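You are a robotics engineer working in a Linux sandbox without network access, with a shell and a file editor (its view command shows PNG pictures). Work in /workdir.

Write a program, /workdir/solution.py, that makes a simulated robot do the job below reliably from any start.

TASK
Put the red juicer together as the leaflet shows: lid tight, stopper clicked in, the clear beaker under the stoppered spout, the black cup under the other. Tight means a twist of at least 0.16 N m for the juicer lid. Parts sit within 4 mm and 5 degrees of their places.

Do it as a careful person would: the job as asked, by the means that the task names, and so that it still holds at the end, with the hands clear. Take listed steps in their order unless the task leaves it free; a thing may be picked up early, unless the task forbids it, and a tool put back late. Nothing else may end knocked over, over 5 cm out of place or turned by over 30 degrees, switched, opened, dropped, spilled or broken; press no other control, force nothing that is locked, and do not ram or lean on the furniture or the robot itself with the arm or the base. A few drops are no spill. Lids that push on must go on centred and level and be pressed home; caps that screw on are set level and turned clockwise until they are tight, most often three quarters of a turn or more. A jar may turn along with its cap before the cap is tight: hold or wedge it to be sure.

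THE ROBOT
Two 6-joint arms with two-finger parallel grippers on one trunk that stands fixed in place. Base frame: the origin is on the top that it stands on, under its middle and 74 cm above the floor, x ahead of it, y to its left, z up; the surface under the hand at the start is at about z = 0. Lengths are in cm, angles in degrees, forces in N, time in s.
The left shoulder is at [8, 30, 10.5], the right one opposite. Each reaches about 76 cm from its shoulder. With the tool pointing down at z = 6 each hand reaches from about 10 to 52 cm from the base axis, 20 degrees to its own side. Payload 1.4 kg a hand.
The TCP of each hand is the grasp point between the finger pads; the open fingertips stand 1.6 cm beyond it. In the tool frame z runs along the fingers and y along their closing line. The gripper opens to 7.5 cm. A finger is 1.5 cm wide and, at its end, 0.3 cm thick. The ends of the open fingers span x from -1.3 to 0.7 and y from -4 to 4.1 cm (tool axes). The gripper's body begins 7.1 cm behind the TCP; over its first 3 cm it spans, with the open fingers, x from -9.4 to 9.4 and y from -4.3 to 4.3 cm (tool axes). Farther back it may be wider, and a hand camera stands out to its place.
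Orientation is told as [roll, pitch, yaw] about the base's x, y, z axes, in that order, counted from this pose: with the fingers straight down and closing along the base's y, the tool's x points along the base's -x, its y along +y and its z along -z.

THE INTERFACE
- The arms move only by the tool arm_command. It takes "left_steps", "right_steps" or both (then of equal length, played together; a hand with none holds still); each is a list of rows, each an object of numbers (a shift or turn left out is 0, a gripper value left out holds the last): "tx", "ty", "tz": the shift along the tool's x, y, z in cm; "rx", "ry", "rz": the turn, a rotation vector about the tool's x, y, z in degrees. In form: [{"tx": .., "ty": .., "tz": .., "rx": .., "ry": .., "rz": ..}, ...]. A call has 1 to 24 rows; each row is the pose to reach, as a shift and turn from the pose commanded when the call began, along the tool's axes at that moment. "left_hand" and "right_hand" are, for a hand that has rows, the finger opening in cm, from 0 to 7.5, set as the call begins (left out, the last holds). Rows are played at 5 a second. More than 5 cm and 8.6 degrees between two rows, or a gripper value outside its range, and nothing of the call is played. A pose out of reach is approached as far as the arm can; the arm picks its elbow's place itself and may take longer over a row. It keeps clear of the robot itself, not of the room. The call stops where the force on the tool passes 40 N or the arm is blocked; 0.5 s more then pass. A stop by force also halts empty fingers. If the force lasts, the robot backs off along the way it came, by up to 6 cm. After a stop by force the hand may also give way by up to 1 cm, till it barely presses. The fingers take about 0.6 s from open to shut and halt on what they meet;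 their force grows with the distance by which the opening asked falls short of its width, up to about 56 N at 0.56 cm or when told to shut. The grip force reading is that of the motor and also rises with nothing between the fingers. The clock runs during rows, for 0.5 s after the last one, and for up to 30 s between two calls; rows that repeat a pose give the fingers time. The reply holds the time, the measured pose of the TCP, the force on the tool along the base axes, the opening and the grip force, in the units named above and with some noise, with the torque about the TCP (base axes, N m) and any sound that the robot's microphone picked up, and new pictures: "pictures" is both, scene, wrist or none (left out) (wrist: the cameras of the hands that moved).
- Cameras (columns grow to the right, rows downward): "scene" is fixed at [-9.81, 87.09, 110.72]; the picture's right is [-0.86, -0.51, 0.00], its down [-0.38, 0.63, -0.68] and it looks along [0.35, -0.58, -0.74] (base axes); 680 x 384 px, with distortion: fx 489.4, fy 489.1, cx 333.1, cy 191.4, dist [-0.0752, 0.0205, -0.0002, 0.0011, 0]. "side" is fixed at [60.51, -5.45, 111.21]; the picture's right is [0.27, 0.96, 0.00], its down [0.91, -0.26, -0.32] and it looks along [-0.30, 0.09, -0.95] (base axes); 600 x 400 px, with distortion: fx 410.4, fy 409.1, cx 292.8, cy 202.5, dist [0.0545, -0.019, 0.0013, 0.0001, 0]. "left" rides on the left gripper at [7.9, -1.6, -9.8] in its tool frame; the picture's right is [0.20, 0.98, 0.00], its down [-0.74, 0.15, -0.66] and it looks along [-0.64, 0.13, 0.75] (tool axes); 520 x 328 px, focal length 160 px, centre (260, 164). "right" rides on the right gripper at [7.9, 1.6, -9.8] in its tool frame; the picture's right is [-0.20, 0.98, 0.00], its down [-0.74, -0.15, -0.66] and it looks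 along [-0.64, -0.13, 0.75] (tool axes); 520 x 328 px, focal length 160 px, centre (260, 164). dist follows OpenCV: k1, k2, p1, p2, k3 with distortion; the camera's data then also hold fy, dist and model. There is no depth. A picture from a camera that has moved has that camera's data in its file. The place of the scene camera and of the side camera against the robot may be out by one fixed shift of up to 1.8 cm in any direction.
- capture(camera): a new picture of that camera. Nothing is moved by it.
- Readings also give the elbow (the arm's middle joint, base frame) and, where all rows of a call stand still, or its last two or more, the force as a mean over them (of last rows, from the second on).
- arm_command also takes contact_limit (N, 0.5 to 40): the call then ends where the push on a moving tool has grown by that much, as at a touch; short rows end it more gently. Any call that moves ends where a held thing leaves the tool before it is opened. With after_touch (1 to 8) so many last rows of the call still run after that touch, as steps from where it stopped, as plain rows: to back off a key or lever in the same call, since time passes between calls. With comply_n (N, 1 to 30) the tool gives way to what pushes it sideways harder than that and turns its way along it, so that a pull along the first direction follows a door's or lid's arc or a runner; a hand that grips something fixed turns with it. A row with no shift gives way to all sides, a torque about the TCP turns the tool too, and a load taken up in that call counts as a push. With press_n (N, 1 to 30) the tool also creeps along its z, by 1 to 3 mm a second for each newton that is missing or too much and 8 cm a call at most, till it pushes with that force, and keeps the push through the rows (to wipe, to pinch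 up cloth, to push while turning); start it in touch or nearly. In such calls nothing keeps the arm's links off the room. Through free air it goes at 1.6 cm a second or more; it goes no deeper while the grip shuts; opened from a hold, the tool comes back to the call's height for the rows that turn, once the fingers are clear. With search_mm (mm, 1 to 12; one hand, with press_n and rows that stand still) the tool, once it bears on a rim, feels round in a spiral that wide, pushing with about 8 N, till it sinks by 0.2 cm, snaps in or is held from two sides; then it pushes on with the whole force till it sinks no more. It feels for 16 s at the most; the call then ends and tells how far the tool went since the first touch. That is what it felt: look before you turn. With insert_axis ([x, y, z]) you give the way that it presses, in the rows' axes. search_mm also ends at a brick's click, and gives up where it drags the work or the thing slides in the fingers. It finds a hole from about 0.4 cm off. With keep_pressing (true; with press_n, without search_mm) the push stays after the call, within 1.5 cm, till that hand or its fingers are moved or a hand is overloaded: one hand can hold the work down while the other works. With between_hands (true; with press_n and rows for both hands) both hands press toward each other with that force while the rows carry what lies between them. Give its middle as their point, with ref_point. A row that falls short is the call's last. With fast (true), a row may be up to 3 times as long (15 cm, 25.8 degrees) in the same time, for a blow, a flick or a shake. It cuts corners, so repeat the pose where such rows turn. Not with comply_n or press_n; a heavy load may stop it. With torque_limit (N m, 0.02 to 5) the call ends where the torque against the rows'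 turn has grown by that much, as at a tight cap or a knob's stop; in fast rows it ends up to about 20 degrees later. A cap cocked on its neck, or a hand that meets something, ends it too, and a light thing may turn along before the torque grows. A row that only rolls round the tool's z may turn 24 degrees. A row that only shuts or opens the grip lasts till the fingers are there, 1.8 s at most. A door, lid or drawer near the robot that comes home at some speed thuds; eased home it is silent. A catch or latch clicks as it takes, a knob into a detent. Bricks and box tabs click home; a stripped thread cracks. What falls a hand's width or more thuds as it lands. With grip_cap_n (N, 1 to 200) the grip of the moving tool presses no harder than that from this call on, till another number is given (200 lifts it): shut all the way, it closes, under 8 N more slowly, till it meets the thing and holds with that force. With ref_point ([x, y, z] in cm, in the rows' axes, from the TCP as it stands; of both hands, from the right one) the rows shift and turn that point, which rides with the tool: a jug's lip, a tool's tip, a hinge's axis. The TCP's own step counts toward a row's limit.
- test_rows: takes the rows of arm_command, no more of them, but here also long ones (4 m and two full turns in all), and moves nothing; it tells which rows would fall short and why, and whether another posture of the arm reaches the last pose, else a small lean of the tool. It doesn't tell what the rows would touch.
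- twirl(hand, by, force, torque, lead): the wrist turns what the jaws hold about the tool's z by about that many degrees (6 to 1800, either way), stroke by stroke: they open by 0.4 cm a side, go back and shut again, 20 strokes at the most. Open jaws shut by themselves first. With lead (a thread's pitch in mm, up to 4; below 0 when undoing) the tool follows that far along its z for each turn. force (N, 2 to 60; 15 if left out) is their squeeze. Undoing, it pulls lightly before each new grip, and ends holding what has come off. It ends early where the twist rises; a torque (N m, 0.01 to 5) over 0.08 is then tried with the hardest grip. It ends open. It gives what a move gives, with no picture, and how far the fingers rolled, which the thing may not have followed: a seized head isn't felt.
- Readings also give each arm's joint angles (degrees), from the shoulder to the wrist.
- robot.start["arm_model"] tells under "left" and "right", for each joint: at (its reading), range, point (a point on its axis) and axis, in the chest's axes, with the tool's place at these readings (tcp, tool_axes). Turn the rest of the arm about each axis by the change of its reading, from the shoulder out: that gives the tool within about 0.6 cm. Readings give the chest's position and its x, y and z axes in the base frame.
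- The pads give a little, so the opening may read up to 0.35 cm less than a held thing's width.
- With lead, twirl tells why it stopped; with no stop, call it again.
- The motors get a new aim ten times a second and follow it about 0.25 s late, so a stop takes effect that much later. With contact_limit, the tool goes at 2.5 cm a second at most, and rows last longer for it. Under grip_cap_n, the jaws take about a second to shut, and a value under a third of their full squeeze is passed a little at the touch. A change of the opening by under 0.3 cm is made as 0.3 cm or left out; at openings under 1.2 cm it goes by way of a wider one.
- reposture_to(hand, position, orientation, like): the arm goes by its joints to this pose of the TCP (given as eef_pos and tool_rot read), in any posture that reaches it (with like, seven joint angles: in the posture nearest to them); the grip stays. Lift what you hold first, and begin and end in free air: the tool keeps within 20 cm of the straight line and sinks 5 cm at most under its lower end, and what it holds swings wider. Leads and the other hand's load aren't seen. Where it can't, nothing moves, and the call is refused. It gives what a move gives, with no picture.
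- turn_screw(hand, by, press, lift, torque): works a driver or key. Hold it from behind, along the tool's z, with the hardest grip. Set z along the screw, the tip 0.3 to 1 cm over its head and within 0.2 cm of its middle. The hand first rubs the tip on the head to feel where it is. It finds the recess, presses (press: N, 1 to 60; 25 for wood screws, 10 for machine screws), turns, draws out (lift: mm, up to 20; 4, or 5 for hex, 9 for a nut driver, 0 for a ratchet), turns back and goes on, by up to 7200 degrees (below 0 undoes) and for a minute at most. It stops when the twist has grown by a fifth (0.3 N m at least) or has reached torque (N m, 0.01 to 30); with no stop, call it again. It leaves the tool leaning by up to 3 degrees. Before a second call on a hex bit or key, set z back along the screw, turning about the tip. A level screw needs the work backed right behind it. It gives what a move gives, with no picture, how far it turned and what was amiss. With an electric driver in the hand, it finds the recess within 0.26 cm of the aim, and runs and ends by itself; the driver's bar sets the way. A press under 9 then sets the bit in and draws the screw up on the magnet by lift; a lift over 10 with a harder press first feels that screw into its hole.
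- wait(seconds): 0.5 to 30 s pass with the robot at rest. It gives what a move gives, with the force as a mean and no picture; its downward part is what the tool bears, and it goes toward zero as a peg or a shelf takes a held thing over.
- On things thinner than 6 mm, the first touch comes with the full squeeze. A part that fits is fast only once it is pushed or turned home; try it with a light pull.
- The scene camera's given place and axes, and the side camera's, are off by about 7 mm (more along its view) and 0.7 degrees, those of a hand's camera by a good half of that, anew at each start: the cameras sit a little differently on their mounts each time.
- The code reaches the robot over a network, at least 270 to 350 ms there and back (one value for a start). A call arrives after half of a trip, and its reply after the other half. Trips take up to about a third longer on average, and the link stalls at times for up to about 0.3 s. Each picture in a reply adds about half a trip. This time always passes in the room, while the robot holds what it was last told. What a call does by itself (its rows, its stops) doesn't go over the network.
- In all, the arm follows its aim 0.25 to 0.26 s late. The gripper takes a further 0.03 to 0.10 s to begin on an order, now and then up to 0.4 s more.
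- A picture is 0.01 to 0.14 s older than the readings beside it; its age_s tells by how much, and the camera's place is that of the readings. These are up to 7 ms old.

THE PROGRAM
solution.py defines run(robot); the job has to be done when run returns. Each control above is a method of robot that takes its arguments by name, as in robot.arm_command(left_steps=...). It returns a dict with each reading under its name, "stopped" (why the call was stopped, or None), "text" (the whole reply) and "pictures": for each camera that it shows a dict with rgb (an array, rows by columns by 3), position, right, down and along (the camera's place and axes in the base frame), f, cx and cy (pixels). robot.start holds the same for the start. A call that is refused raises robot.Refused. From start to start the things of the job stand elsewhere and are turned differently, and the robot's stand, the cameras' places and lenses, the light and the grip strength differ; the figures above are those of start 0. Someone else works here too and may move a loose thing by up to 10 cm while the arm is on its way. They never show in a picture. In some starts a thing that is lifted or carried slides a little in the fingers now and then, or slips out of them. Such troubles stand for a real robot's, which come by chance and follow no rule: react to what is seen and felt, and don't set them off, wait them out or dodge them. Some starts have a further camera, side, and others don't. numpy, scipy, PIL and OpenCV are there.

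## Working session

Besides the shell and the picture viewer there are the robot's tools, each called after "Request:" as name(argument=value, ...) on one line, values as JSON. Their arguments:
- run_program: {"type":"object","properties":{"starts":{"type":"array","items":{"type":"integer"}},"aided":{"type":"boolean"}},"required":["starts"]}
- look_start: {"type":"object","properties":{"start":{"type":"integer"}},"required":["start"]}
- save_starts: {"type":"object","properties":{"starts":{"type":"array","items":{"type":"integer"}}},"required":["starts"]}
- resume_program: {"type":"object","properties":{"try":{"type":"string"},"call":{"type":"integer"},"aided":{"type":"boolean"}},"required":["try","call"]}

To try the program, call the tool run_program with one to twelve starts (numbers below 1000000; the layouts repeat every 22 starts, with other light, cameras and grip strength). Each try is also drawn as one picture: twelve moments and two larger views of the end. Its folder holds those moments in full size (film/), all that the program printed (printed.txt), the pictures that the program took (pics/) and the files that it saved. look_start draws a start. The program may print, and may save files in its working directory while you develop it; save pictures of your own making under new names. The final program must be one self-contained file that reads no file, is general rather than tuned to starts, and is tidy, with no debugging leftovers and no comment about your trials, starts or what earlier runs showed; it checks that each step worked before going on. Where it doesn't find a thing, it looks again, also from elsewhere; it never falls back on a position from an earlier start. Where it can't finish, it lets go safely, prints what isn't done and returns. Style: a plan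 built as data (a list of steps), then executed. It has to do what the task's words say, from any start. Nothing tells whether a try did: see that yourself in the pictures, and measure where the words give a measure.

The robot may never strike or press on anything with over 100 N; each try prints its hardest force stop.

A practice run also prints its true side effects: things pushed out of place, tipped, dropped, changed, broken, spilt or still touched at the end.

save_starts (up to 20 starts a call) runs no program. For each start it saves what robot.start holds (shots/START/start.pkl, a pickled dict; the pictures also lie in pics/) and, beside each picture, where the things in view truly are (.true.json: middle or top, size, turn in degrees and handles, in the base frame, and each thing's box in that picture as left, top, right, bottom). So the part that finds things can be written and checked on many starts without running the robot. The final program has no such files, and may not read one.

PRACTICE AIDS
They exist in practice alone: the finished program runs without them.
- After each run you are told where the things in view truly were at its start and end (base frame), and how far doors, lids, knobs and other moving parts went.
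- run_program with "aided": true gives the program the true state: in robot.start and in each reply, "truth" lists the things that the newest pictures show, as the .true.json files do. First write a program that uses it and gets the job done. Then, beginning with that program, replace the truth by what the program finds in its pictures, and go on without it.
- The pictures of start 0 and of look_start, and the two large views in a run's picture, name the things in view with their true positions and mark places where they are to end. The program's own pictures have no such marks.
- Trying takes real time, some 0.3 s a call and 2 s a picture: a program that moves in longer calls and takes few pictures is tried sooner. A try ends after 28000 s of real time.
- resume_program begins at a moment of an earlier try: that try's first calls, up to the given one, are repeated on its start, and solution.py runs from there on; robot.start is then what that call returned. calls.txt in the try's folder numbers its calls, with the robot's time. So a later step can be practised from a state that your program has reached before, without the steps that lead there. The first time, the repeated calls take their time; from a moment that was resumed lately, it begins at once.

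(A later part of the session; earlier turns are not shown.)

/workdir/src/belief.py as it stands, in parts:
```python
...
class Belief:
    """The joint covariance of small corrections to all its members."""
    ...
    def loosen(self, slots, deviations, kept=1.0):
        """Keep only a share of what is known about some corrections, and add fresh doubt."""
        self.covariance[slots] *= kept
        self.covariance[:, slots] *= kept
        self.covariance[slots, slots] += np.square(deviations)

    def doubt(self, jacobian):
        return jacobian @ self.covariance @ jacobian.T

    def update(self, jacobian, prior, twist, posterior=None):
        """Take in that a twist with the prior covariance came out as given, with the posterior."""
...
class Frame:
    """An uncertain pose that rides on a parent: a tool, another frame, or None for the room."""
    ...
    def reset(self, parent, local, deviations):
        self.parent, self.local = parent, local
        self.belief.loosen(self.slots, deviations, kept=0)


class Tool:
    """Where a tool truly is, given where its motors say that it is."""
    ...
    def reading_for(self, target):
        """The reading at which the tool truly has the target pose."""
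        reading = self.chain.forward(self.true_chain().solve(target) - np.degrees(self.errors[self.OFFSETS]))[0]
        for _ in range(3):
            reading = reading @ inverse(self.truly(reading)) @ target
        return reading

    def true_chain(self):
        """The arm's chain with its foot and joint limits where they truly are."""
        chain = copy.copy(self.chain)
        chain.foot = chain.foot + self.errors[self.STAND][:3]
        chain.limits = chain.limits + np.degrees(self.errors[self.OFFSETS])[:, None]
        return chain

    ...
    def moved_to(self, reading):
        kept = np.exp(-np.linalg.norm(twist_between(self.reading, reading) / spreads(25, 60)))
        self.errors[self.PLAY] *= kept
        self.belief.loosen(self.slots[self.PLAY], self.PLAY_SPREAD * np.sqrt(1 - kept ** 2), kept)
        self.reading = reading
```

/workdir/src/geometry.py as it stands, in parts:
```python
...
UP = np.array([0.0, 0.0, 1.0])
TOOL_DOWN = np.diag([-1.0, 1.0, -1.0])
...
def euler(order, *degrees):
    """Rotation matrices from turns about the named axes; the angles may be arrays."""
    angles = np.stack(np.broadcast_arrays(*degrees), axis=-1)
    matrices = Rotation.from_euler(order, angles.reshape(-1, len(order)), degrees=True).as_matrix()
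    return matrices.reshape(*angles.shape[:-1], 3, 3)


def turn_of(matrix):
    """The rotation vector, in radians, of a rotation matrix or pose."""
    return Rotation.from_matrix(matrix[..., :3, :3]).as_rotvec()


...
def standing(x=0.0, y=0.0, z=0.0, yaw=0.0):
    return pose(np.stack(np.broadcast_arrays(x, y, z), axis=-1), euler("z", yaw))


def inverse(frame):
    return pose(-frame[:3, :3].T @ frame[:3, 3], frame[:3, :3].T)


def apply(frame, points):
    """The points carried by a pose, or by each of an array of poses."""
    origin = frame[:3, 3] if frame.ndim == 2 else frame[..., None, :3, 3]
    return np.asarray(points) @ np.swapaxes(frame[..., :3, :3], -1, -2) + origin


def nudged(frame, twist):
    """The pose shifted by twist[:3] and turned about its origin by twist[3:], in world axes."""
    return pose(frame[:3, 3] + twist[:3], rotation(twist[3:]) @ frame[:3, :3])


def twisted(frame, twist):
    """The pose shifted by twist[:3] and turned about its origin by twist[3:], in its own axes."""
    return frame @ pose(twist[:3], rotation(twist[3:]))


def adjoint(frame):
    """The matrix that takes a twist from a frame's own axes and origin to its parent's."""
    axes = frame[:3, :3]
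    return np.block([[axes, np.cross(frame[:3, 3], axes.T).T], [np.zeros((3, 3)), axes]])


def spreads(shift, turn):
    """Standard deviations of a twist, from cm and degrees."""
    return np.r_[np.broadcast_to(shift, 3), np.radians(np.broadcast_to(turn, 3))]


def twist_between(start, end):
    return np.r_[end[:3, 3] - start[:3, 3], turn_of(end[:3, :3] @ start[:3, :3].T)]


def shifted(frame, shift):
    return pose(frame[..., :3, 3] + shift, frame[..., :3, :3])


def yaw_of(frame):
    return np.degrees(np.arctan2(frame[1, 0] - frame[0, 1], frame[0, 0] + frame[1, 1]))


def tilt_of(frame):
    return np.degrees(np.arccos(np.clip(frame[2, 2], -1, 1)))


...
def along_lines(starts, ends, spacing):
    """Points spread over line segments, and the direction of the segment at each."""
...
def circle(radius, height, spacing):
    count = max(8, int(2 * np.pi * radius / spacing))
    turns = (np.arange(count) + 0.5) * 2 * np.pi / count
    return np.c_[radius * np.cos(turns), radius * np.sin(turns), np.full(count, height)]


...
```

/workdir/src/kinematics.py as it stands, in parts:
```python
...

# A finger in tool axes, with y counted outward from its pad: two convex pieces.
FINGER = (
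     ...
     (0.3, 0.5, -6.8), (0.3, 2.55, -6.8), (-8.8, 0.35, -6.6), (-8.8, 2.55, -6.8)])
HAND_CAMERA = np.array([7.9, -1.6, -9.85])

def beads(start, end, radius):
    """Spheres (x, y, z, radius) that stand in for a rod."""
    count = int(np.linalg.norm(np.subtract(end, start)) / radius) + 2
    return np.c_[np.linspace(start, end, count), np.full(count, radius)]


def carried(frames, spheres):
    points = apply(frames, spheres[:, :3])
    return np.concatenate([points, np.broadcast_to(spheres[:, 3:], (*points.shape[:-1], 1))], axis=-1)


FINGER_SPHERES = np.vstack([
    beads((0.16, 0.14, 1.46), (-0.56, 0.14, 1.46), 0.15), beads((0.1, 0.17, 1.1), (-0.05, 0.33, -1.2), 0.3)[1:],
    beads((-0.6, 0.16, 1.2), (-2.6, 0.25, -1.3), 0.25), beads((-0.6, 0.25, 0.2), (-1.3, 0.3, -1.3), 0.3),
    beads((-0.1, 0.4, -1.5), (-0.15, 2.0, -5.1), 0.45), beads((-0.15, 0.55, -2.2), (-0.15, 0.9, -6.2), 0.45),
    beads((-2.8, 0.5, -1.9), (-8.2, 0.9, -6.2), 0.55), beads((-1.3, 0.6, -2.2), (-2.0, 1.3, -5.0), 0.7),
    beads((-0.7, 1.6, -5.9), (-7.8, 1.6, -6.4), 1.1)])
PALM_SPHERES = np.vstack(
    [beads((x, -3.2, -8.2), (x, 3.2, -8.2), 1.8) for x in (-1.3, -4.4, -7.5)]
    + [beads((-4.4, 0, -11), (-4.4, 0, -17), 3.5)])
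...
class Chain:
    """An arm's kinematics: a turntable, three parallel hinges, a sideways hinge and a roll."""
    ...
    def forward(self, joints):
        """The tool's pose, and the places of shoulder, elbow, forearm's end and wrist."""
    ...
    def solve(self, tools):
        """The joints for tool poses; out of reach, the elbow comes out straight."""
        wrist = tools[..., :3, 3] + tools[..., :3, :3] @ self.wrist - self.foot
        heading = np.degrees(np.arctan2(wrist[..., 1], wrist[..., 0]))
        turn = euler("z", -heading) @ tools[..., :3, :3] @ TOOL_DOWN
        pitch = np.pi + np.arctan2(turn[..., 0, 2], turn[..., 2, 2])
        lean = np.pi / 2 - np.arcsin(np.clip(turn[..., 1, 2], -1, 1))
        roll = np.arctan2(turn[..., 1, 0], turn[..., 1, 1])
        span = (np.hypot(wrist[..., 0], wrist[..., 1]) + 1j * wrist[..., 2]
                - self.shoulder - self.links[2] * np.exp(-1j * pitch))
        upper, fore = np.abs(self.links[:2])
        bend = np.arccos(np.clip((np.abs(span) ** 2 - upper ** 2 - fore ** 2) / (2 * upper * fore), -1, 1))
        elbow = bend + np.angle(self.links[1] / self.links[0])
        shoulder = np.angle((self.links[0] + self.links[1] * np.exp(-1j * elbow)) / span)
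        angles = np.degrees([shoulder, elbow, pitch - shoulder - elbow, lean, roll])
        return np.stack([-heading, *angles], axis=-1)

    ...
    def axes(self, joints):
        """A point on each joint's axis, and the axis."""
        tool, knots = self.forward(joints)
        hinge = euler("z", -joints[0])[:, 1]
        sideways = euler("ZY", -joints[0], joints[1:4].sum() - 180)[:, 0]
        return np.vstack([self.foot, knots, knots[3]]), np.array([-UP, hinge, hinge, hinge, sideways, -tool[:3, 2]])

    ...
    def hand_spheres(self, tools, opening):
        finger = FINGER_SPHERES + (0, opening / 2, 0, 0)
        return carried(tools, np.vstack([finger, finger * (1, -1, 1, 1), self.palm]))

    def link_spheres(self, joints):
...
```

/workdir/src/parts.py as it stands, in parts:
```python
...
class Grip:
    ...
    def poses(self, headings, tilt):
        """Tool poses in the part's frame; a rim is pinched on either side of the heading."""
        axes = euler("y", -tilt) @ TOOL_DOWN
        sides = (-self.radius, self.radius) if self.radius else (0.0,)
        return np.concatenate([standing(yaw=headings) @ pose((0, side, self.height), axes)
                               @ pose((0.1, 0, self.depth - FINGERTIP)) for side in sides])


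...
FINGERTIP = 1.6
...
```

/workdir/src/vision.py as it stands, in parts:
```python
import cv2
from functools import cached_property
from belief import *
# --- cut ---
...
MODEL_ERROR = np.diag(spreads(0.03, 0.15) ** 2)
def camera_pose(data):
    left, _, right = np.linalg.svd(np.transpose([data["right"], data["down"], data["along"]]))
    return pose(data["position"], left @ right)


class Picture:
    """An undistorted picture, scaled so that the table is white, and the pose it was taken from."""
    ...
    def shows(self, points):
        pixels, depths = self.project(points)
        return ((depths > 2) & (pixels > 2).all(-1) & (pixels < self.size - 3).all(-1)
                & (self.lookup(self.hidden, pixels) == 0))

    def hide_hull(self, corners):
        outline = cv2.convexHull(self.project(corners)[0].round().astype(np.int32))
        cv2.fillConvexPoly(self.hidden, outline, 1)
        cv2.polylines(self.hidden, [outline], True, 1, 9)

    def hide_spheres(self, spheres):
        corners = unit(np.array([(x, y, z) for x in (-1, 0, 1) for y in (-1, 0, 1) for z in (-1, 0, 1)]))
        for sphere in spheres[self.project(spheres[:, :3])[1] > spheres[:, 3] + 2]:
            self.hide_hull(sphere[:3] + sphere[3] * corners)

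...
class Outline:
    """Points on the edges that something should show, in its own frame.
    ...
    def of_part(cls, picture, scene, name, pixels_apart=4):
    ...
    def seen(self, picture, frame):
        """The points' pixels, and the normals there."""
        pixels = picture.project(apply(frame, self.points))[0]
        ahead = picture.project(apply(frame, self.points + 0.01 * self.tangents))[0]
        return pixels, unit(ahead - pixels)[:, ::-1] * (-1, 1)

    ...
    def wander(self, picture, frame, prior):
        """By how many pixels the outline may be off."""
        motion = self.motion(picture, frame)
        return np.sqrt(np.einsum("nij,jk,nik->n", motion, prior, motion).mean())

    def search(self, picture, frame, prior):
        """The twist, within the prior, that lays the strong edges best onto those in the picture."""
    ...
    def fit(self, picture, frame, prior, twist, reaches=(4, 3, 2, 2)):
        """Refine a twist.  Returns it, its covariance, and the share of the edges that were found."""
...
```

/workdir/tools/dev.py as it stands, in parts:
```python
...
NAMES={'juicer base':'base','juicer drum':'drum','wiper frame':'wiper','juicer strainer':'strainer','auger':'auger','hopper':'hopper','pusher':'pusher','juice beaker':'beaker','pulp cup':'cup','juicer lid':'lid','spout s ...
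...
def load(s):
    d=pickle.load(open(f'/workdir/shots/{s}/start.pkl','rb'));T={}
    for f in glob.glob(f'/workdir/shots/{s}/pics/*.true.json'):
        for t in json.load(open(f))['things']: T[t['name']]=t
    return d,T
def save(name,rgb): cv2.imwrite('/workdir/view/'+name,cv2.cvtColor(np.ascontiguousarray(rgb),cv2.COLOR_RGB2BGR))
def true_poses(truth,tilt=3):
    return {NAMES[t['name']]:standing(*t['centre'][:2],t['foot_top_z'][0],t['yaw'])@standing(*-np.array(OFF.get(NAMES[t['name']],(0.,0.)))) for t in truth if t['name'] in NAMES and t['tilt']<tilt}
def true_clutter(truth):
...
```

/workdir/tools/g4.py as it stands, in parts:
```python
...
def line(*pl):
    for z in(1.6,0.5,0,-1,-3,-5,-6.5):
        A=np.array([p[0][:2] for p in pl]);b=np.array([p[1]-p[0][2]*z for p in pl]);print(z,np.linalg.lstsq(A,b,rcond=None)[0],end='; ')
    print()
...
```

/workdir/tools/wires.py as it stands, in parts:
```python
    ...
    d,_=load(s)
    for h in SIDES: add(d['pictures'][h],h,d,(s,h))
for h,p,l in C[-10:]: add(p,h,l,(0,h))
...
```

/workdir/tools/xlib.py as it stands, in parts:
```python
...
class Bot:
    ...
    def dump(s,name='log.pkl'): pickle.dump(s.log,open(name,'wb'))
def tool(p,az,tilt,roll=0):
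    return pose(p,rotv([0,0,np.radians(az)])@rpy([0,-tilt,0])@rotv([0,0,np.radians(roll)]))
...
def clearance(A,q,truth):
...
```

```bash
cd /workdir/src; python - <<'E'
s=open('kinematics.py').read()
a=s.index('# A finger in tool axes'); b=s.index('HAND_CAMERA =')
s=s[:a]+'''# A finger in tool axes, with y counted outward from its pad: two convex pieces, and the
# edges of it that the hand's camera sees.
KNEE = [(0.68, 0, -1.2), (0.68, 0.68, -1.2), (-3.0, 0.1, -1.2), (-3.0, 0.4, -1.2)]
FINGER = ([(0.68, 0, 1.62), (0.68, 0.22, 1.62), (-0.4, 0, 1.62), (-0.4, 0.22, 1.62), *KNEE],
          [*KNEE, (0.7, 2.35, -5.15), (0.7, 0.5, -6.8), (0.7, 2.45, -6.8), (-8.6, 0.35, -6.6), (-8.6, 2.45, -6.8)])
FINGER_EDGES = np.array([[(0.66, 0.66, -1.0), (0.66, 0.24, 1.3)], [(0.7, 2.1, -4.75), (0.7, 0.8, -1.6)],
                         [(-1.6, -0.02, 0.3), (-5.0, 0.2, -3.4)], [(0.46, 0.17, 1.64), (0.46, 0.09, 1.64)]])
'''+s[b:]
a=s.index('FINGER_SPHERES ='); b=s.index('PALM_SPHERES =')
s=s[:a]+'''FINGER_SPHERES = np.vstack([
    beads((0.54, 0.12, 1.47), (-0.3, 0.12, 1.47), 0.14), beads((0.46, 0.15, 1.1), (0.35, 0.33, -1.2), 0.25),
    beads((-0.5, 0.14, 1.15), (-2.7, 0.25, -1.3), 0.22), beads((-0.3, 0.22, 0.2), (-1.2, 0.3, -1.3), 0.3),
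    beads((0.28, 0.38, -1.5), (0.25, 1.88, -5.1), 0.43), beads((0.25, 0.55, -2.2), (0.25, 0.9, -6.2), 0.45),
    beads((-2.8, 0.5, -1.9), (-8.0, 0.9, -6.2), 0.55), beads((-1.1, 0.6, -2.2), (-1.8, 1.3, -5.0), 0.7),
    beads((-0.4, 1.5, -5.9), (-7.8, 1.5, -6.4), 1.1)])
'''+s[b:]
s=s.replace("for x in (-1.3, -4.4, -7.5)","for x in (-1.1, -4.4, -7.6)").replace("HAND_CAMERA = np.array([7.9, -1.6, -9.85])","HAND_CAMERA = np.array([7.85, -1.62, -9.85])")
open('kinematics.py','w').write(s)
s=open('parts.py').read()
s=s.replace("pose((0.1, 0, self.depth - FINGERTIP))","pose((-0.2, 0, self.depth - FINGERTIP))")
open('parts.py','w').write(s)
E
cat > hands.py <<'E'
from vision import *
# --- cut ---

# ----------------------------------------------------------------------------------------
# One arm with its gripper and camera.  All poses given to it are true poses of the tool.
# ----------------------------------------------------------------------------------------

WIDE_OPEN = 7.5
ROWS_PER_CALL = 24
BRISK, CARRYING, GENTLE = spreads(4.2, 7.2), spreads(3.2, 5.5), spreads(0.8, 3.0)     # longest rows
PARKED = np.array([-45, -45, 130, 35, 90, 0.0])


def read_pose(reply, side):
    return pose(reply[f"{side}_eef_pos"], euler("xyz", *reply[f"{side}_tool_rot"]) @ TOOL_DOWN)


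def mirrored(joints, side):
    """A posture of the left arm, for the arm on the given side."""
    return joints if side == "left" else (joints - (0, 0, 0, 0, 180, 0)) * (-1, 1, 1, 1, -1, -1)


def paced(poses, longest):
    """Indices into finely spaced poses that make rows which start and end slowly."""
    shifts = np.linalg.norm(np.diff(poses[:, :3, 3], axis=0), axis=1)
    turns = np.linalg.norm(turn_of(poses[1:, :3, :3] @ np.swapaxes(poses[:-1, :3, :3], 1, 2)), axis=1)
    effort = np.r_[0, np.cumsum(np.maximum(shifts / longest[0], turns / longest[3]))]
    count = int(effort[-1]) + 3
    speeds = np.minimum(np.minimum(np.arange(count), np.arange(count)[::-1]) / 3 + 1 / 3, 1)
    marks = np.cumsum(speeds) / speeds.sum() * effort[-1]
    return np.minimum(np.searchsorted(effort, marks), len(poses) - 1)


class Hand:
    def __init__(self, robot, side, belief):
        self.robot, self.side, self.belief = robot, side, belief
        self.aim = read_pose(robot.start, side)         # the pose last commanded, as the motors count
        self.tool = Tool(belief, Chain(side, robot.start), self.aim)
        self.mount = inverse(self.aim) @ camera_pose(robot.start["pictures"][side])
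        self.camera = Frame(belief, self.tool, self.mount, spreads(0.3, 0.35))
        self.opening, self.load = robot.start[f"{side}_grip_width"], None

    @property
    def pose(self):
        return self.tool.pose

    def spheres(self):
        chain = self.tool.true_chain()
        return np.vstack([chain.hand_spheres(self.pose, self.opening)[-len(chain.palm) - 20::2],
                          carried(self.pose, beads((-2, 0, -3), (-1, 0, -2), 5.5)),
                          chain.link_spheres(chain.solve(self.pose)), chain.column])

    def command(self, readings, origin, opening=None, **options):
        """Play rows that lead from an origin to the given poses.  Returns why they stopped, if so."""
        steps = inverse(origin) @ np.array(readings)
        rows = np.c_[steps[:, :3, 3], np.degrees(turn_of(steps))].tolist()
        options[f"{self.side}_steps"] = [dict(zip(("tx", "ty", "tz", "rx", "ry", "rz"), row)) for row in rows]
        if opening is not None:
            options[f"{self.side}_hand"] = float(np.clip(opening, 0, WIDE_OPEN))
        self.reply = self.robot.arm_command(**options)
        self.tool.moved_to(read_pose(self.reply, self.side))
        self.opening = self.reply[f"{self.side}_grip_width"]
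        stopped = self.reply["stopped"] or next((key for key in self.reply if "out of reach" in key), None)
        self.aim = self.tool.reading if stopped else self.aim @ steps[-1]
        return stopped

    def follow(self, poses, **options):
        """Move through true poses, counted from where the tool has got to."""
        readings, origin = [self.tool.reading_for(target) for target in poses], self.tool.reading
        for first in range(0, len(readings), ROWS_PER_CALL):
            batch = readings[first:first + ROWS_PER_CALL]
            stopped = self.command(batch, origin, **options)
            if stopped:
                return stopped
            origin = batch[-1]
        return None

    def glide(self, target, pace=GENTLE, **options):
        """Move along a straight line."""
        start, twist = self.pose, twist_between(self.pose, target)
        poses = np.array([nudged(start, share * twist) for share in np.linspace(0, 1, 200)])
        return self.follow(poses[paced(poses, pace)], **options)

    def swing(self, postures, **options):
        """Move through free air along straight lines of the joints."""
        joints = np.vstack([np.linspace(a, b, int(6 * np.abs(a - b).max()) + 2) for a, b in zip(postures, postures[1:])])
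        poses = self.tool.true_chain().forward(joints)[0]
        stopped = self.follow(poses[paced(poses, CARRYING if self.load else BRISK)], **options)
        self.aim = self.tool.reading
        return stopped

    def settle(self, target, within=spreads(0.07, 0.5)):
        """Work off what the joints' friction leaves between the tool and its target."""
        for _ in range(4):
            if (np.abs(twist_between(self.pose, target)) < within).all():
                break
            self.follow([target, target])

    def relax(self):
        """Take back the push of a command that lies beyond where the tool has got to."""
        twist = twist_between(self.aim, self.tool.reading)
        count = int(np.abs(twist / GENTLE).max() / 1.5) + 1
        self.command([nudged(self.aim, share * twist) for share in np.linspace(0, 1, count + 1)[1:]], self.aim)

    def set_fingers(self, opening, force=200):
        self.command([self.aim] * 4, self.aim, opening, grip_cap_n=force)

    def capture(self):
        """A picture from the hand's camera, with the hand's own shape hidden."""
        data = self.robot.capture(camera=self.side)["pictures"][self.side]
        self.tool.moved_to(camera_pose(data) @ inverse(self.mount))
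        picture = Picture(data, self.camera.pose)
        self.hide_from(picture)
        return picture

    def hide_from(self, picture):
        for piece in FINGER:
            for side in (-1, 1):
                picture.hide_hull(apply(self.pose, (np.array(piece) + (0, self.opening / 2, 0)) * (1, side, 1)))
        for xs, ys, zs in (((-9.2, 0.7), (-6.2, 6.2), (-8, -6.3)), ((-8.5, 0), (-4.5, 4.5), (-13, -8))):
            picture.hide_hull(apply(self.pose, [(x, y, z) for x in xs for y in ys for z in zs]))

    def check_mount(self, picture):
        """Learn from the open fingers' edges how the camera sits on the hand."""
        points, tangents = along_lines(FINGER_EDGES[:, 0], FINGER_EDGES[:, 1], 0.1)
        points = points + (0, self.opening / 2, 0)
        outline = Outline(np.vstack([points, points * (1, -1, 1)]), np.vstack([tangents, tangents * (-1, 1, -1)]),
                          np.full((2 * len(points), 3), 0.7))
        outline.weights *= 0.3
        jacobian = relative_jacobian(self.tool, self.camera)
        picture.eye, prior = self.camera.pose, self.belief.doubt(jacobian) + MODEL_ERROR
        twist, posterior, agreement = outline.fit(picture, self.pose, prior, outline.search(picture, self.pose, prior))
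        if agreement > 0.7:
            self.belief.update(jacobian, prior, twist, posterior)
        picture.eye = self.camera.pose
        return agreement
E
cat >> belief.py <<'E'


def relative_jacobian(frame, observer):
    """How the corrections move a frame against an observer, as twists in its own axes."""
    return adjoint(inverse(frame.pose)) @ (frame.jacobian() - observer.jacobian())
E
cat > ../tools/survey.py <<'E'
from dev import *
from hands import *
class R: pass
r=R();r.start=load(0)[0];B=Belief();H=Hand(r,'left',B);O=Hand(r,'right',B);c=H.tool.chain
print(H.check_mount(Picture(r.start['pictures']['left'],H.camera.pose)),(inverse(H.mount)@H.camera.local)[:3,3])
p=Picture(r.start['pictures']['left'],H.camera.pose);H.hide_from(p);save('b.png',np.uint8(np.clip(p.image*200,0,255)*(1-.5*p.hidden[...,None]*np.array([1,1,0]))))
qo=mirrored(PARKED,'right');oc=O.tool.chain;ob=np.vstack([oc.link_spheres(qo),carried(oc.forward(qo)[0],oc.palm),oc.column])
S=Space(c,{},cKDTree([[500,0,0]]),ob)
rng=np.random.default_rng(0);Q=rng.uniform([-90,-50,40,-70,25,-105],[70,50,150,75,155,105],(150000,6));T=c.forward(Q)[0];E=T@H.mount
ok=(E[:,2,2]<-.6)&(E[:,2,3]>27)&(T[:,2,3]>24);Q=Q[ok];T=T[ok];E=E[ok]
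sp=np.concatenate([c.hand_spheres(T,7.5),c.link_spheres(Q)[:,4:]],1);ok=((sp[...,2]-sp[...,3]).min(1)>23)&((sp[...,0]+sp[...,3]).max(1)<50)&((sp[...,0]-sp[...,3]).min(1)>-18);Q=Q[ok];E=E[ok]
ok=S.clearance(Q,7.5)>2.9;Q=Q[ok];E=E[ok];print(len(Q))
G=np.array([(x,y,3) for x in range(6,66,3) for y in range(-9,84,3)],float);V=[]
for e in E:
    p.eye=e;d=e[:3,3]-G;n=np.linalg.norm(d,axis=1);V.append(p.shows(G)*(d[:,2]/n)*np.minimum(1,45/n)**2)
V=np.array(V);sel=[]
def val(s): x=np.sort(V[s],0)[::-1];return (np.sqrt(x[0])+(.8*np.sqrt(x[1]) if len(s)>1 else 0)+(.3*np.sqrt(x[2]) if len(s)>2 else 0)).mean()
for k in range(4): sel.append(max(range(len(Q)),key=lambda i:val(sel+[i])))
for it in range(2):
  for k in range(4): sel[k]=max(range(len(Q)),key=lambda i:val(sel[:k]+sel[k+1:]+[i]))
for i in sel: print(Q[i].round(),E[i,:3,3],E[i,:3,2],(V[i]>0).mean())
print([((V[sel]>0).sum(0)>=k).mean() for k in(1,2,3)])
E
cd ../tools; python survey.py
```

```text
0.9842463991084658 [-0.02 -0.06 -0.13]
670
[-66.  -8.  87.  75.  56.  79.] [28.18 45.76 41.34] [ 0.07  0.44 -0.9 ] 0.4838709677419355
[-67. -29. 113.  73.  38.  97.] [24.09 40.58 41.26] [ 0.27  0.07 -0.96] 0.6903225806451613
[-84. -23.  97.  66.  64. 100.] [21.92 50.03 43.45] [-0.17  0.44 -0.88] 0.4338709677419355
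[42. -9. 83. 73. 92. 99.] [21.16  0.63 38.69] [ 0.57  0.34 -0.75] 0.5274193548387097
[np.float64(0.9758064516129032), np.float64(0.8887096774193548), np.float64(0.26129032258064516)]
```

View /workdir/view/b.png

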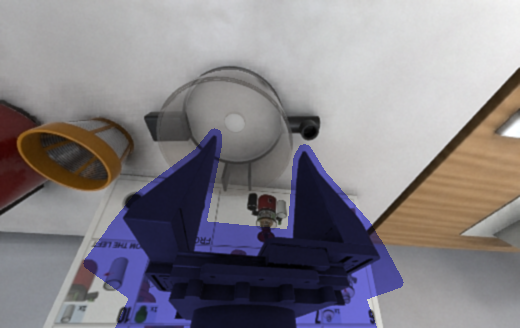

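```bash
cd /workdir/tools; python - <<'E'
s=open('survey.py').read()
s=s.replace("for k in range(4): sel.append(max(range(len(Q)),key=lambda i:val(sel+[i])))","cand=lambda k:np.flatnonzero(Q[:,5]*(-1)**k>0)\nfor k in range(4): sel.append(max(cand(k),key=lambda i:val(sel+[i])))").replace("max(range(len(Q)),key=lambda i:val(sel[:k]","max(cand(k),key=lambda i:val(sel[:k]").replace("150000","400000").replace("[70,50","[80,50").replace("[-90,-50","[-100,-50")
open('survey.py','w').write(s)
E
python survey.py
```

```text
0.9842463991084658 [-0.02 -0.06 -0.13]
1739
[-76.  -7.  91.  74.  56. 102.] [26.05 54.61 40.85] [-0.04  0.13 -0.99] 0.6161290322580645
[ -4. -18.  94.  75. 136. -93.] [22.36 44.47 43.94] [ 0.56  0.12 -0.82] 0.5048387096774194
[-48. -16. 102.  67.  51. 105.] [32.85 40.15 40.61] [ 0.13  0.1  -0.99] 0.6225806451612903
[  78.  -32.  109.   74.  132. -100.] [22.04 20.05 41.02] [ 0.12 -0.49 -0.86] 0.432258064516129
[np.float64(0.967741935483871), np.float64(0.8145161290322581), np.float64(0.3709677419354839)]
```

```bash
cd /workdir/src; cat > cell.py <<'E'
from hands import *
# --- cut ---

# ----------------------------------------------------------------------------------------
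# The work cell: both hands, and what is known of the parts and of the clutter.
# ----------------------------------------------------------------------------------------

CONFIRMED = 0.5                     # share of a part's expected edges that proves it to be there
SURVEY = np.array([(-70, -12, 95, 72, 52, 100), (42, -9, 83, 73, 92, 99),
                   (78, -32, 109, 74, 132, -100), (-4, -18, 94, 75, 136, -93)], float)


class Cell:
    def __init__(self, robot):
        self.robot, self.belief = robot, Belief()
        self.hands = [Hand(robot, side, self.belief) for side in SIDES]
        self.things = {}
        self.clutter = cKDTree(np.empty((0, 3)))

    def other(self, hand):
        return self.hands[hand is self.hands[0]]

    def scene(self, without=None):
        return {name: thing.pose for name, thing in self.things.items() if name != without}

    def put(self, name, parent, frame, deviations):
        """Take a part to have this pose in the room, and to ride on the parent from now on."""
        local = inverse(parent.pose) @ frame if parent else frame
        if name in self.things:
            self.things[name].reset(parent, local, deviations)
        else:
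            self.things[name] = Frame(self.belief, parent, local, deviations)

    # -- seeing ---------------------------------------------------------------------------

    def hide_robot(self, picture, holder=None):
        picture.hide_spheres(np.vstack([MAST_SPHERES] + [
            hand.tool.chain.column if hand is holder else hand.spheres() for hand in self.hands]))

    def align(self, picture, camera):
        """Turn a badly known camera so that the parts fall onto their edges."""
        picture.eye, scene = camera.pose, self.scene()
        views = [(inverse(camera.pose) @ scene[name], Outline.of_part(picture, scene, name, 5)) for name in scene]
        outline = Outline(np.vstack([apply(frame, view.points) for frame, view in views]),
                          np.vstack([view.tangents @ frame[:3, :3].T for frame, view in views]),
                          np.vstack([view.contrasts for _, view in views]))
        jacobian = -adjoint(inverse(camera.pose)) @ camera.jacobian()
        prior = self.belief.doubt(jacobian) + MODEL_ERROR
        if len(outline.points) > 50 and outline.wander(picture, camera.pose, prior) > 3:
            self.belief.update(jacobian, prior, outline.search(picture, camera.pose, prior))

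    def track(self, picture, camera, name):
        """Refine a part's pose from a picture.  Returns how well it shows there; None if out of sight."""
        picture.eye, thing, scene = camera.pose, self.things[name], self.scene()
        outline = Outline.of_part(picture, scene, name)
        if outline.weights.sum() < 6:
            return None
        jacobian = relative_jacobian(thing, camera)
        prior, twist = self.belief.doubt(jacobian) + MODEL_ERROR, np.zeros(6)
        if outline.wander(picture, thing.pose, prior) > 1.5:
            twist = outline.search(picture, thing.pose, prior)
            outline = Outline.of_part(picture, {**scene, name: twisted(thing.pose, twist)}, name)
            if outline.weights.sum() < 6:
                return 0.0
        twist, posterior, agreement = outline.fit(picture, thing.pose, prior, twist)
        if agreement > CONFIRMED and twist @ np.linalg.solve(prior, twist) < 40:
            self.belief.update(jacobian, prior, twist, posterior)
            return agreement
        return min(agreement, CONFIRMED)

    def study(self, picture, camera, within=np.inf):
        """Track the parts within some distance of the camera, those that look largest first."""
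        distances = {name: np.linalg.norm(apply(frame, PARTS[name].middle) - camera.pose[:3, 3])
                     for name, frame in self.scene().items()}
        names = sorted(distances, key=lambda name: distances[name] / PARTS[name].span)
        agreements = {name: self.track(picture, camera, name) for name in names if distances[name] < within}
        picture.eye = camera.pose
        return {name: agreement for name, agreement in agreements.items() if agreement is not None}

    def look(self, hand):
        """Take a picture with the hand's camera; returns how well each nearby part shows in it."""
        self.picture = hand.capture()
        self.hide_robot(self.picture, hand)
        return self.study(self.picture, hand.camera, within=42)

    # -- moving ---------------------------------------------------------------------------

    def space(self, hand, without=None, parked=False):
        """The room for one hand, with the other one where it is or parked."""
        other = self.other(hand)
        spheres = other.spheres(mirrored(PARKED, other.side) if parked else None)
        return Space(hand.tool.true_chain(), self.scene(without), self.clutter, spheres)

    def travel(self, hand, target, opening=None):
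        """Take the hand through free air to a pose."""
        space = self.space(hand, hand.load)
        load = hand.load and (hand.load, self.things[hand.load].local)
        ends = space.chain.solve(np.array([hand.pose, target]))
        for margin in (3.0, 1.8, 0.9):
            postures = space.path(*ends, max(hand.opening, opening or 0), load, margin - 0.1)
            if postures is not None:
                break
        else:
            raise Failure(f"the {hand.side} hand has no free way")
        stopped = hand.swing(postures, opening=opening)
        if stopped:
            raise Failure(f"the {hand.side} hand was stopped on its way ({stopped})")

    def park(self, hand):
        target = hand.tool.true_chain().forward(mirrored(PARKED, hand.side))[0]
        if np.linalg.norm(target[:3, 3] - hand.pose[:3, 3]) > 4:
            self.travel(hand, target)
E
python - <<'E'
s=open('hands.py').read()
a=s.index('    def spheres(self):'); b=s.index('    def command(')
s=s[:a]+'''    def spheres(self, joints=None):
        """Rough spheres around the whole arm, as it stands or in a given posture."""
        chain = self.tool.true_chain()
        joints = chain.solve(self.pose) if joints is None else joints
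        fingers = beads((-1, 0, -2), (-4, 0, -6), 6.0)
        return np.vstack([carried(chain.forward(joints)[0], np.vstack([fingers, chain.palm])),
                          chain.link_spheres(joints), chain.column])

'''+s[b:]
s=s.replace("joints = np.vstack([np.linspace(a, b, int(6 * np.abs(a - b).max()) + 2) for a, b in zip(postures, postures[1:])])","joints = np.vstack([np.linspace(a, b, int(6 * np.abs(a - b).max()) + 2)\n                            for a, b in zip(postures, postures[1:])])")
open('hands.py','w').write(s)
s=open('planning.py').read()
a=s.index('def stroke_of(')
s=s[:a]+'''    def strains(self, name, frame, way, opening, least):
        """The strain of each grip on a part that moves from a pose along a straight way."""
        tools = shifted((frame @ grips(name)).reshape(-1, 1, 4, 4), np.linspace(0, 1, 3)[:, None] * way)
        return self.strain(tools, opening, least).reshape(grips(name).shape[:3]) + awkwardness(name)


@cache
def grips(name):
    """Tool poses on a part, by tilt, side of the rim and heading."""
    return np.array([PARTS[name].grip.poses(HEADINGS, tilt) for tilt in TILTS]).reshape(len(TILTS), -1, len(HEADINGS), 4, 4)


@cache
def awkwardness(name):
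    """A cost for each grip: infinite where the open hand would meet the part itself."""
    part = PARTS[name]
    finger = FINGER_SPHERES + (0, part.grip.opening / 2, 0, 0)
    camera = np.c_[HAND_CAMERA * [(1, 1, 1), (1, -1, 1)], (2.1, 2.1)]
    spheres = carried(grips(name), np.vstack([finger, finger * (1, -1, 1, 1), PALM_SPHERES, camera]))
    room = np.minimum(gaps(part.tree, spheres[..., :3], spheres[..., 3]).min(-1), 0.6)
    return np.where(room > 0.05, 5 * (0.6 - room) + TILTS[:, None, None] / 40, np.inf)


def turned(strains, degrees):
    """The strains of the same grips once the part is turned about its axis."""
    return np.roll(strains, -round(degrees / HEADINGS[1]), axis=-1)


def fitting_turns(name):
    """The turns about its own axis that leave a part as it was."""
    return np.arange(0, 360, PARTS[name].period or HEADINGS[1])
'''
s=s.replace("\n\n\n    def strains","\n\n    def strains").replace("from scipy.sparse","from functools import cache\nfrom scipy.sparse")
open('planning.py','w').write(s)
E
cat > job.py <<'E'
from cell import *
# --- cut ---


@dataclass
class Seat:
    """Where a part belongs, in the base's frame, and the way to it from where it hovers."""
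    place: tuple
    way: tuple
    drop: float = 0.0


SEATS = dict(drum=Seat((0, 0, 12.6), (0, 0, 6.5)), wiper=Seat((0, 0, 12.9), (0, 0, 8.2), 2.0),
             strainer=Seat((0, 0, 13), (0, 0, 8.1)), auger=Seat((0, 0, 13.2), (0, 0, 7.9)),
             lid=Seat((0, 0, 19.2), (0, 0, 2.8)), hopper=Seat((0, 0, 24.2), (0, 0, 3.6)),
             pusher=Seat((0, 0, 21.6), (0, 0, 8.7)), stopper=Seat((-9.22, 0, 14.95), (0, 0, 2.5)),
             beaker=Seat((-11.3, 0, 0), (-4, 0, 0.7)), cup=Seat((11, 0, 0), (4, 0, 0.7)))
HOVER = 4.5 * UP


def survey(cell):
    for hand in cell.hands:
        start = hand.tool.true_chain().solve(hand.pose)
        hand.swing([start, start - (0, 30, 0, 0, 0, 0), mirrored(PARKED, hand.side)])
    cell.find_parts()
    for hand in cell.hands:
        for posture in (*SURVEY, PARKED):
            hand.swing([hand.tool.true_chain().solve(hand.pose), mirrored(posture, hand.side)])
            if posture is not PARKED:
                cell.picture = picture = hand.capture()
                hand.check_mount(picture)
                cell.hide_robot(picture, hand)
                cell.align(picture, hand.camera)
                cell.study(picture, hand.camera)


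def picking_strains(cell, hand, name, frame):
    return cell.space(hand, name, parked=True).strains(name, frame, HOVER, PARTS[name].grip.opening, 0.4)


def placing_strains(cell, hand, name, base):
    seat, lift = SEATS[name], SEATS[name].drop * UP
    return cell.space(hand, name, parked=True).strains(
        name, base @ pose(seat.place + lift), base[:3, :3] @ seat.way - lift, PARTS[name].grip.width + 1, 0.2)


def choose_grip(cell, name):
    best = (np.inf,)
    for hand in cell.hands:
        placing = placing_strains(cell, hand, name, cell.things["base"].pose)
        total = (picking_strains(cell, hand, name, cell.things[name].pose)
                 + np.min([turned(placing, turn) for turn in fitting_turns(name)], axis=0))
        if total.min() < best[0]:
            best = total.min(), hand, grips(name)[np.unravel_index(total.argmin(), total.shape)]
    if not np.isfinite(best[0]):
        raise Failure("no grip")
    return best[1:]


def pick(cell, name, hand, grip):
    part, thing = PARTS[name], cell.things[name]
    cell.park(cell.other(hand))
    cell.travel(hand, shifted(thing.pose @ grip, HOVER), part.grip.opening)
    for height in (1.8, 0):
        cell.belief.loosen(thing.slots, spreads(0.2, 1.0) * STANDING)
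        if cell.look(hand).get(name, 0) <= CONFIRMED:
            print("not confirmed")
        hand.glide(shifted(thing.pose @ grip, height * UP), 2 * GENTLE)
        hand.settle(shifted(thing.pose @ grip, height * UP))
    hand.set_fingers(0, part.grip.force)
    cell.put(name, hand.tool, hand.pose @ inverse(grip), spreads(0.25, 3))
    hand.load = name
    hand.glide(shifted(hand.pose, HOVER), 2 * GENTLE)
    cell.look(hand)


def place(cell, name, hand):
    seat, thing, base = SEATS[name], cell.things[name], cell.things["base"]
    space, turns = cell.space(hand, name), fitting_turns(name)
    tools = base.pose @ standing(*seat.place, turns) @ inverse(thing.local)
    way = base.pose[:3, :3] @ seat.way
    strains = space.strain(shifted(tools[:, None], np.linspace(seat.drop * UP, way, 3)), hand.opening + 1, 0)
    local = standing(*seat.place, turns[strains.argmin()])
    target = lambda: base.pose @ local @ inverse(thing.local)
    cell.travel(hand, shifted(target(), way))
    for _ in range(2):
        cell.belief.loosen(thing.slots, spreads(0.1, 1.0))
        cell.look(hand)
        hand.glide(shifted(target(), way))
        hand.settle(shifted(target(), way))
    if way[:2].any():
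        hand.glide(shifted(target(), way[2] * UP))
        hand.settle(shifted(target(), way[2] * UP))
    while True:
        height = hand.pose[2, 3] - target()[2, 3]
        step = 1.0
        below = shifted(hand.pose, -step * UP)
        if seat.drop and space.clearance(space.chain.solve(below[None]), hand.opening + 0.6)[0] < 0.1:
            step = 0.3
            below = shifted(hand.pose, -step * UP)
            if space.clearance(space.chain.solve(below[None]), hand.opening + 0.6)[0] < 0.1:
                break
        before = hand.pose[2, 3]
        hand.glide(shifted(target(), (height - step) * UP) if height > way[2] - 1.5 else below)
        cell.report(hand, name, target())
        if before - hand.pose[2, 3] < 0.3 * step and step > 0.5 or height < -1.5:
            break
    cell.look(hand)
    hand.relax()
    cell.report(hand, name, target())
    cell.put(name, base, thing.pose, spreads(0.3 + seat.drop * UP / 2, 2))
    hand.load = None
    hand.set_fingers(PARTS[name].grip.width + 1)
    hand.glide(shifted(hand.pose, (3 + seat.drop) * UP), 2 * GENTLE)
    cell.look(hand)


def fit(cell, name):
    hand, grip = choose_grip(cell, name)
    pick(cell, name, hand, grip)
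    place(cell, name, hand)


PLAN = [(survey,)] + [(fit, name) for name in SEATS]
E
cat > ../tools/harness.py <<'E'
from dev import *
import job,cell as cellmod,traceback
from job import *
class Proxy:
    def __init__(s,robot,n=0): s.r=robot;s.start=robot.start;s.n=n;s.truth={};s.note(robot.start);s.Refused=robot.Refused;s.log=[]
    def note(s,r):
        for t in r.get('truth',[]) or []: s.truth[t['name']]=t
        s.fresh={t['name'] for t in r.get('truth',[]) or []}
    def __getattr__(s,k):
        if k.startswith('__') or k=='r': raise AttributeError(k)
        def f(**kw):
            r=getattr(s.r,k)(**kw);s.n+=1;s.note(r)
            if r.get('stopped'): print('  STOP',s.n,r['stopped'])
            for x in r:
                if 'sound' in x or 'heard' in x or 'micro' in x or 'reach' in x: print('  NOTE',s.n,x,r[x])
            s.log.append((s.n,k,kw,{a:b for a,b in r.items() if a!='pictures'}));return r
        return f
    def __getstate__(s): return dict(n=s.n,truth=s.truth,start=s.start,log=[])
def overlay(c,p,tag,ag):
    im=cv2.resize(np.uint8(np.clip(p.image*.8,0,1)**.7*255),None,fx=1.5,fy=1.5,interpolation=cv2.INTER_CUBIC);sc=c.scene()
    for n in ag:
        o=Outline.of_part(p,sc,n,6)
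        if len(o.points):
            for q in (o.seen(p,sc[n])[0]+.5)*1.5-.5: cv2.circle(im,np.int32(q*4),3,(0,255,255) if ag[n]>CONFIRMED else (255,0,255),-1,cv2.LINE_AA,2)
    if p.size[0]==520: im=np.ascontiguousarray(im[::-1,::-1])
    cv2.putText(im,tag,(5,18),0,.55,(255,255,0));cv2.imwrite('ov_%s.jpg'%tag.split()[0],im[...,::-1],[1,88])
study0=Cell.study
def study(c,p,cam,within=np.inf):
    ag=study0(c,p,cam,within);R=c.robot;c.nl=getattr(c,'nl',0)+1
    print('  L%d #%d'%(c.nl,R.n),' '.join('%s%.0f'%(n[:3],100*a) for n,a in ag.items()));overlay(c,p,'%03d #%d'%(c.nl,R.n),ag);return ag
Cell.study=study
def find_parts(c):
    R=c.robot
    for cam in('scene','side'): R.capture(camera=cam)
    for n,T in true_poses(R.truth.values()).items(): c.put(n,None,T,spreads(.5,3)*STANDING)
    c.clutter=cKDTree(true_clutter(R.truth.values()))
def report(c,hand,name,target):
    e=twist_between(target,hand.pose);r=hand.reply
    print('   #%d off'%c.robot.n,e[:3],np.degrees(e[3:]).round(1),'lag',(hand.aim-hand.tool.reading)[:3,3],'F',r[hand.side+'_force'],'w',hand.opening)
Cell.report=report
def status(c):
    R=c.robot;T=true_poses(R.truth.values(),99);out=[]
    if 'base' not in T: return
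    inv={v:k for k,v in NAMES.items()}
    for n,f in c.things.items():
        if f.parent is not None and n in T:
            a=inverse(T['base'])@T[n];b=inverse(c.things['base'].pose)@f.pose;out.append('   %s true %s y%.0f t%s | est %s y%.0f t%.1f'%(n,a[:3,3],yaw_of(a),R.truth[inv[n]]['tilt'],b[:3,3],yaw_of(b),tilt_of(b)))
    print('\n'.join(out[-3:]))
def go(robot,plan,resume=None,truth_init=True):
    t0=time.time();first=0
    if truth_init: Cell.find_parts=find_parts
    if resume:
        c=pickle.load(open('/workdir/runs/%s/ck%d.pkl'%resume,'rb'));R=c.robot;R.r=robot;R.Refused=robot.Refused;first=resume[1]
    else: R=Proxy(robot);c=Cell(R)
    try:
        for k,(f,*a) in list(enumerate(plan))[first:]:
            c.picture=None;pickle.dump(c,open('ck%d.pkl'%k,'wb'));print('STEP',k,f.__name__,a,'call',R.n,'t%.0f'%(time.time()-t0));f(c,*a);status(c)
    except Exception: traceback.print_exc(file=sys.stdout)
    pickle.dump(R.log,open('log.pkl','wb'));print('\n'*3+'.'*1500)
E
cd ..; cat > solution.py <<'E'
import sys; sys.path.insert(0,'/workdir/tools')
from harness import *
def run(robot): go(robot,PLAN[:6])
E
cd tools; python - <<'E'
from harness import *
class R: pass
r=R();r.start=load(0)[0];c=Cell(r);h=c.hands[0];ch=h.tool.chain
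Q=[PARKED,*SURVEY,PARKED]
for a,b in zip(Q,Q[1:]):
    q=np.linspace(a,b,40);sp=ch.hand_spheres(ch.forward(q)[0],7.5);print((sp[...,2]-sp[...,3]).min(),(sp[...,0]+sp[...,3]).max(),c.space(h,parked=True).clearance(q,7.5).min())
for n in PARTS:
    if PARTS[n].grip: a=awkwardness(n);print(n,a.min((1,2)),np.isfinite(a).mean())
E
```

```text
17.481822118941558 31.71271457114191 3.0
25.21656657008324 42.77413572326224 3.0
22.349293486763546 34.8019370815908 3.0
25.80103982359174 36.58439947022342 3.0
17.481822118941558 35.58768021249048 3.0
drum [0.25 0.38 0.5  0.62 0.75 0.88 1.   1.12 1.25 1.38 1.5  2.72 4.38  inf  inf] 0.8666666666666667
wiper [0.3  0.38 0.5  0.62 0.75 0.88 1.   1.12 1.25 1.38 2.07 3.08 4.02  inf  inf] 0.8666666666666667
strainer [0.25 0.38 0.5  0.62 0.75 0.88 1.   1.12 1.25 1.38 2.26 3.28 4.27  inf  inf] 0.8666666666666667
auger [0.61 0.78 0.95 1.1  1.22 1.32 1.39 1.45 1.43 1.42 1.5  1.62 1.75 1.88 2.  ] 1.0
lid [0.25 0.38 0.5  0.62 0.75 0.88 1.   1.12 1.25 1.38 1.5  1.62 1.75 1.88 2.  ] 1.0
hopper [0.82 1.01 1.19 1.34 1.47 1.57 1.68 1.8  1.85 1.92 1.94 2.32 3.17 4.39  inf] 0.9333333333333333
pusher [0.25 0.38 0.5  0.62 0.75 0.88 1.   1.12 1.25 1.38 1.5  1.62 1.75 1.88 2.  ] 1.0
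stopper [0.25 0.38 0.5  0.62 0.75 0.88 1.   1.12 1.25 1.38 1.5  1.62 1.75 1.88 2.  ] 1.0
beaker [0.76 0.39 0.5  0.62 0.75 0.88 1.   1.12 1.25 1.84 2.97 4.32  inf  inf  inf] 0.7435185185185185
cup [1.71 1.39 1.14 0.98 0.86 0.88 1.   1.24 1.92 2.57 3.59  inf  inf  inf  inf] 0.7333333333333333
```

Request:
run_program(starts=[0], aided=true)

```text
start 0: the program ran to its end; ended at 202 s after 101 calls; force stops 0; side effects: none; picture: runs/009_start0/film.png
truly, at the start (base frame, cm): juicer base middle [49.1, -4.4, 9.0], turned -102.0 degrees; juicer drum middle [42.3, 27.1, 3.8], turned -81.0 degrees; wiper frame middle [21.8, 31.4, 2.5], turned -93.0 degrees; juicer strainer middle [45.9, 9.5, 3.2], turned 85.0 degrees; auger middle [10.8, 0.5, 3.7], turned -179.0 degrees; hopper middle [21.3, -35.5, 2.6], turned 32.0 degrees; pusher middle [34.9, -2.7, 4.5], turned 76.0 degrees; juice beaker middle [25.5, 9.4, 5.3], turned 44.0 degrees; pulp cup middle [47.8, -39.8, 5.3], turned -130.0 degrees; juicer lid middle [52.0, -22.8, 3.8], turned 178.0 degrees; spout stopper middle [32.1, -26.6, 1.3], turned 60.0 degrees; leaflet middle [61.9, 29.0, 13.3], turned -90.0 degrees; beet shot bottle middle [37.0, -51.5, 4.1], turned -121.0 degrees; berry shot bottle middle [45.5, -52.0, 4.1], turned -80.0 degrees; carrot shot bottle middle [28.5, -51.0, 4.1], turned -84.0 degrees; melon shot bottle middle [43.0, -59.2, 4.1], turned -113.0 degrees
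truly, at the end (base frame, cm): juicer base middle [49.1, -4.4, 9.0], turned -102.0 degrees; juicer drum middle [48.9, -4.2, 16.3], turned -101.0 degrees; wiper frame middle [47.7, -4.1, 15.6], turned -101.0 degrees; juicer strainer middle [45.9, 9.5, 3.2], turned 85.0 degrees; auger middle [10.8, 0.5, 3.7], turned -179.0 degrees; hopper middle [21.3, -35.5, 2.6], turned 32.0 degrees; pusher middle [34.9, -2.7, 4.5], turned 76.0 degrees; juice beaker middle [25.5, 9.4, 5.3], turned 44.0 degrees; pulp cup middle [47.8, -39.8, 5.3], turned -130.0 degrees; juicer lid middle [52.0, -22.8, 3.8], turned 178.0 degrees; spout stopper middle [32.1, -26.6, 1.3], turned 60.0 degrees; orange slice middle [25.2, 67.9, 1.7], turned -90.0 degrees; pineapple ring middle [33.6, 67.9, 1.7], turned 111.0 degrees; kiwi slice middle [16.8, 67.9, 1.7], turned 178.0 degrees; pineapple ring middle [8.4, 67.9, 1.7], turned 44.0 degrees; pineapple ring middle [25.2, 76.3, 1.7], turned -23.0 degrees
.2  0.8  0.1] lag [-0.15  0.21 -0.03] F [0.4, 0.5, 1.1] w 0.28
  L21 #97 dru72 bas59 wip73
   #98 off [ 0.23 -0.15  1.38] [-0.1  0.7  0.1] lag [-0.1   0.15  0.04] F [-0.1, 0.0, 0.2] w 0.28
  L22 #101 dru59 bas79 wip76
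   drum true [ 0.09  0.11 12.5 ] y1 t0 | est [ 0.05  0.03 12.5 ] y1 t0.1
   wiper true [-0.  -0.  13.1] y1 t0 | est [ 0.03 -0.02 13.13] y0 t1.4
STEP 3 fit ['strainer'] call 101 t280
Traceback (most recent call last):
  File "/workdir/tools/harness.py", line 57, in go
    c.picture=None;pickle.dump(c,open('ck%d.pkl'%k,'wb'));print('STEP',k,f.__name__,a,'call',R.n,'t%.0f'%(time.time()-t0));f(c,*a);status(c)
                                                                                                                           ~^^^^^^
  File "/workdir/src/job.py", line 119, in fit
    hand, grip = choose_grip(cell, name)
                 ~~~~~~~~~~~^^^^^^^^^^^^
  File "/workdir/src/job.py", line 56, in choose_grip
    raise Failure("no grip")
planning.Failure: no grip



............................................................................................................................................................................................................................................................................................................................................................................................................................................................................................................................................................................................................................................................................................................................................................................................................................................................................................................................................................................................................................................................................................................................................................................................................................................................................................................................................................................................................................................................................................................................................................
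```

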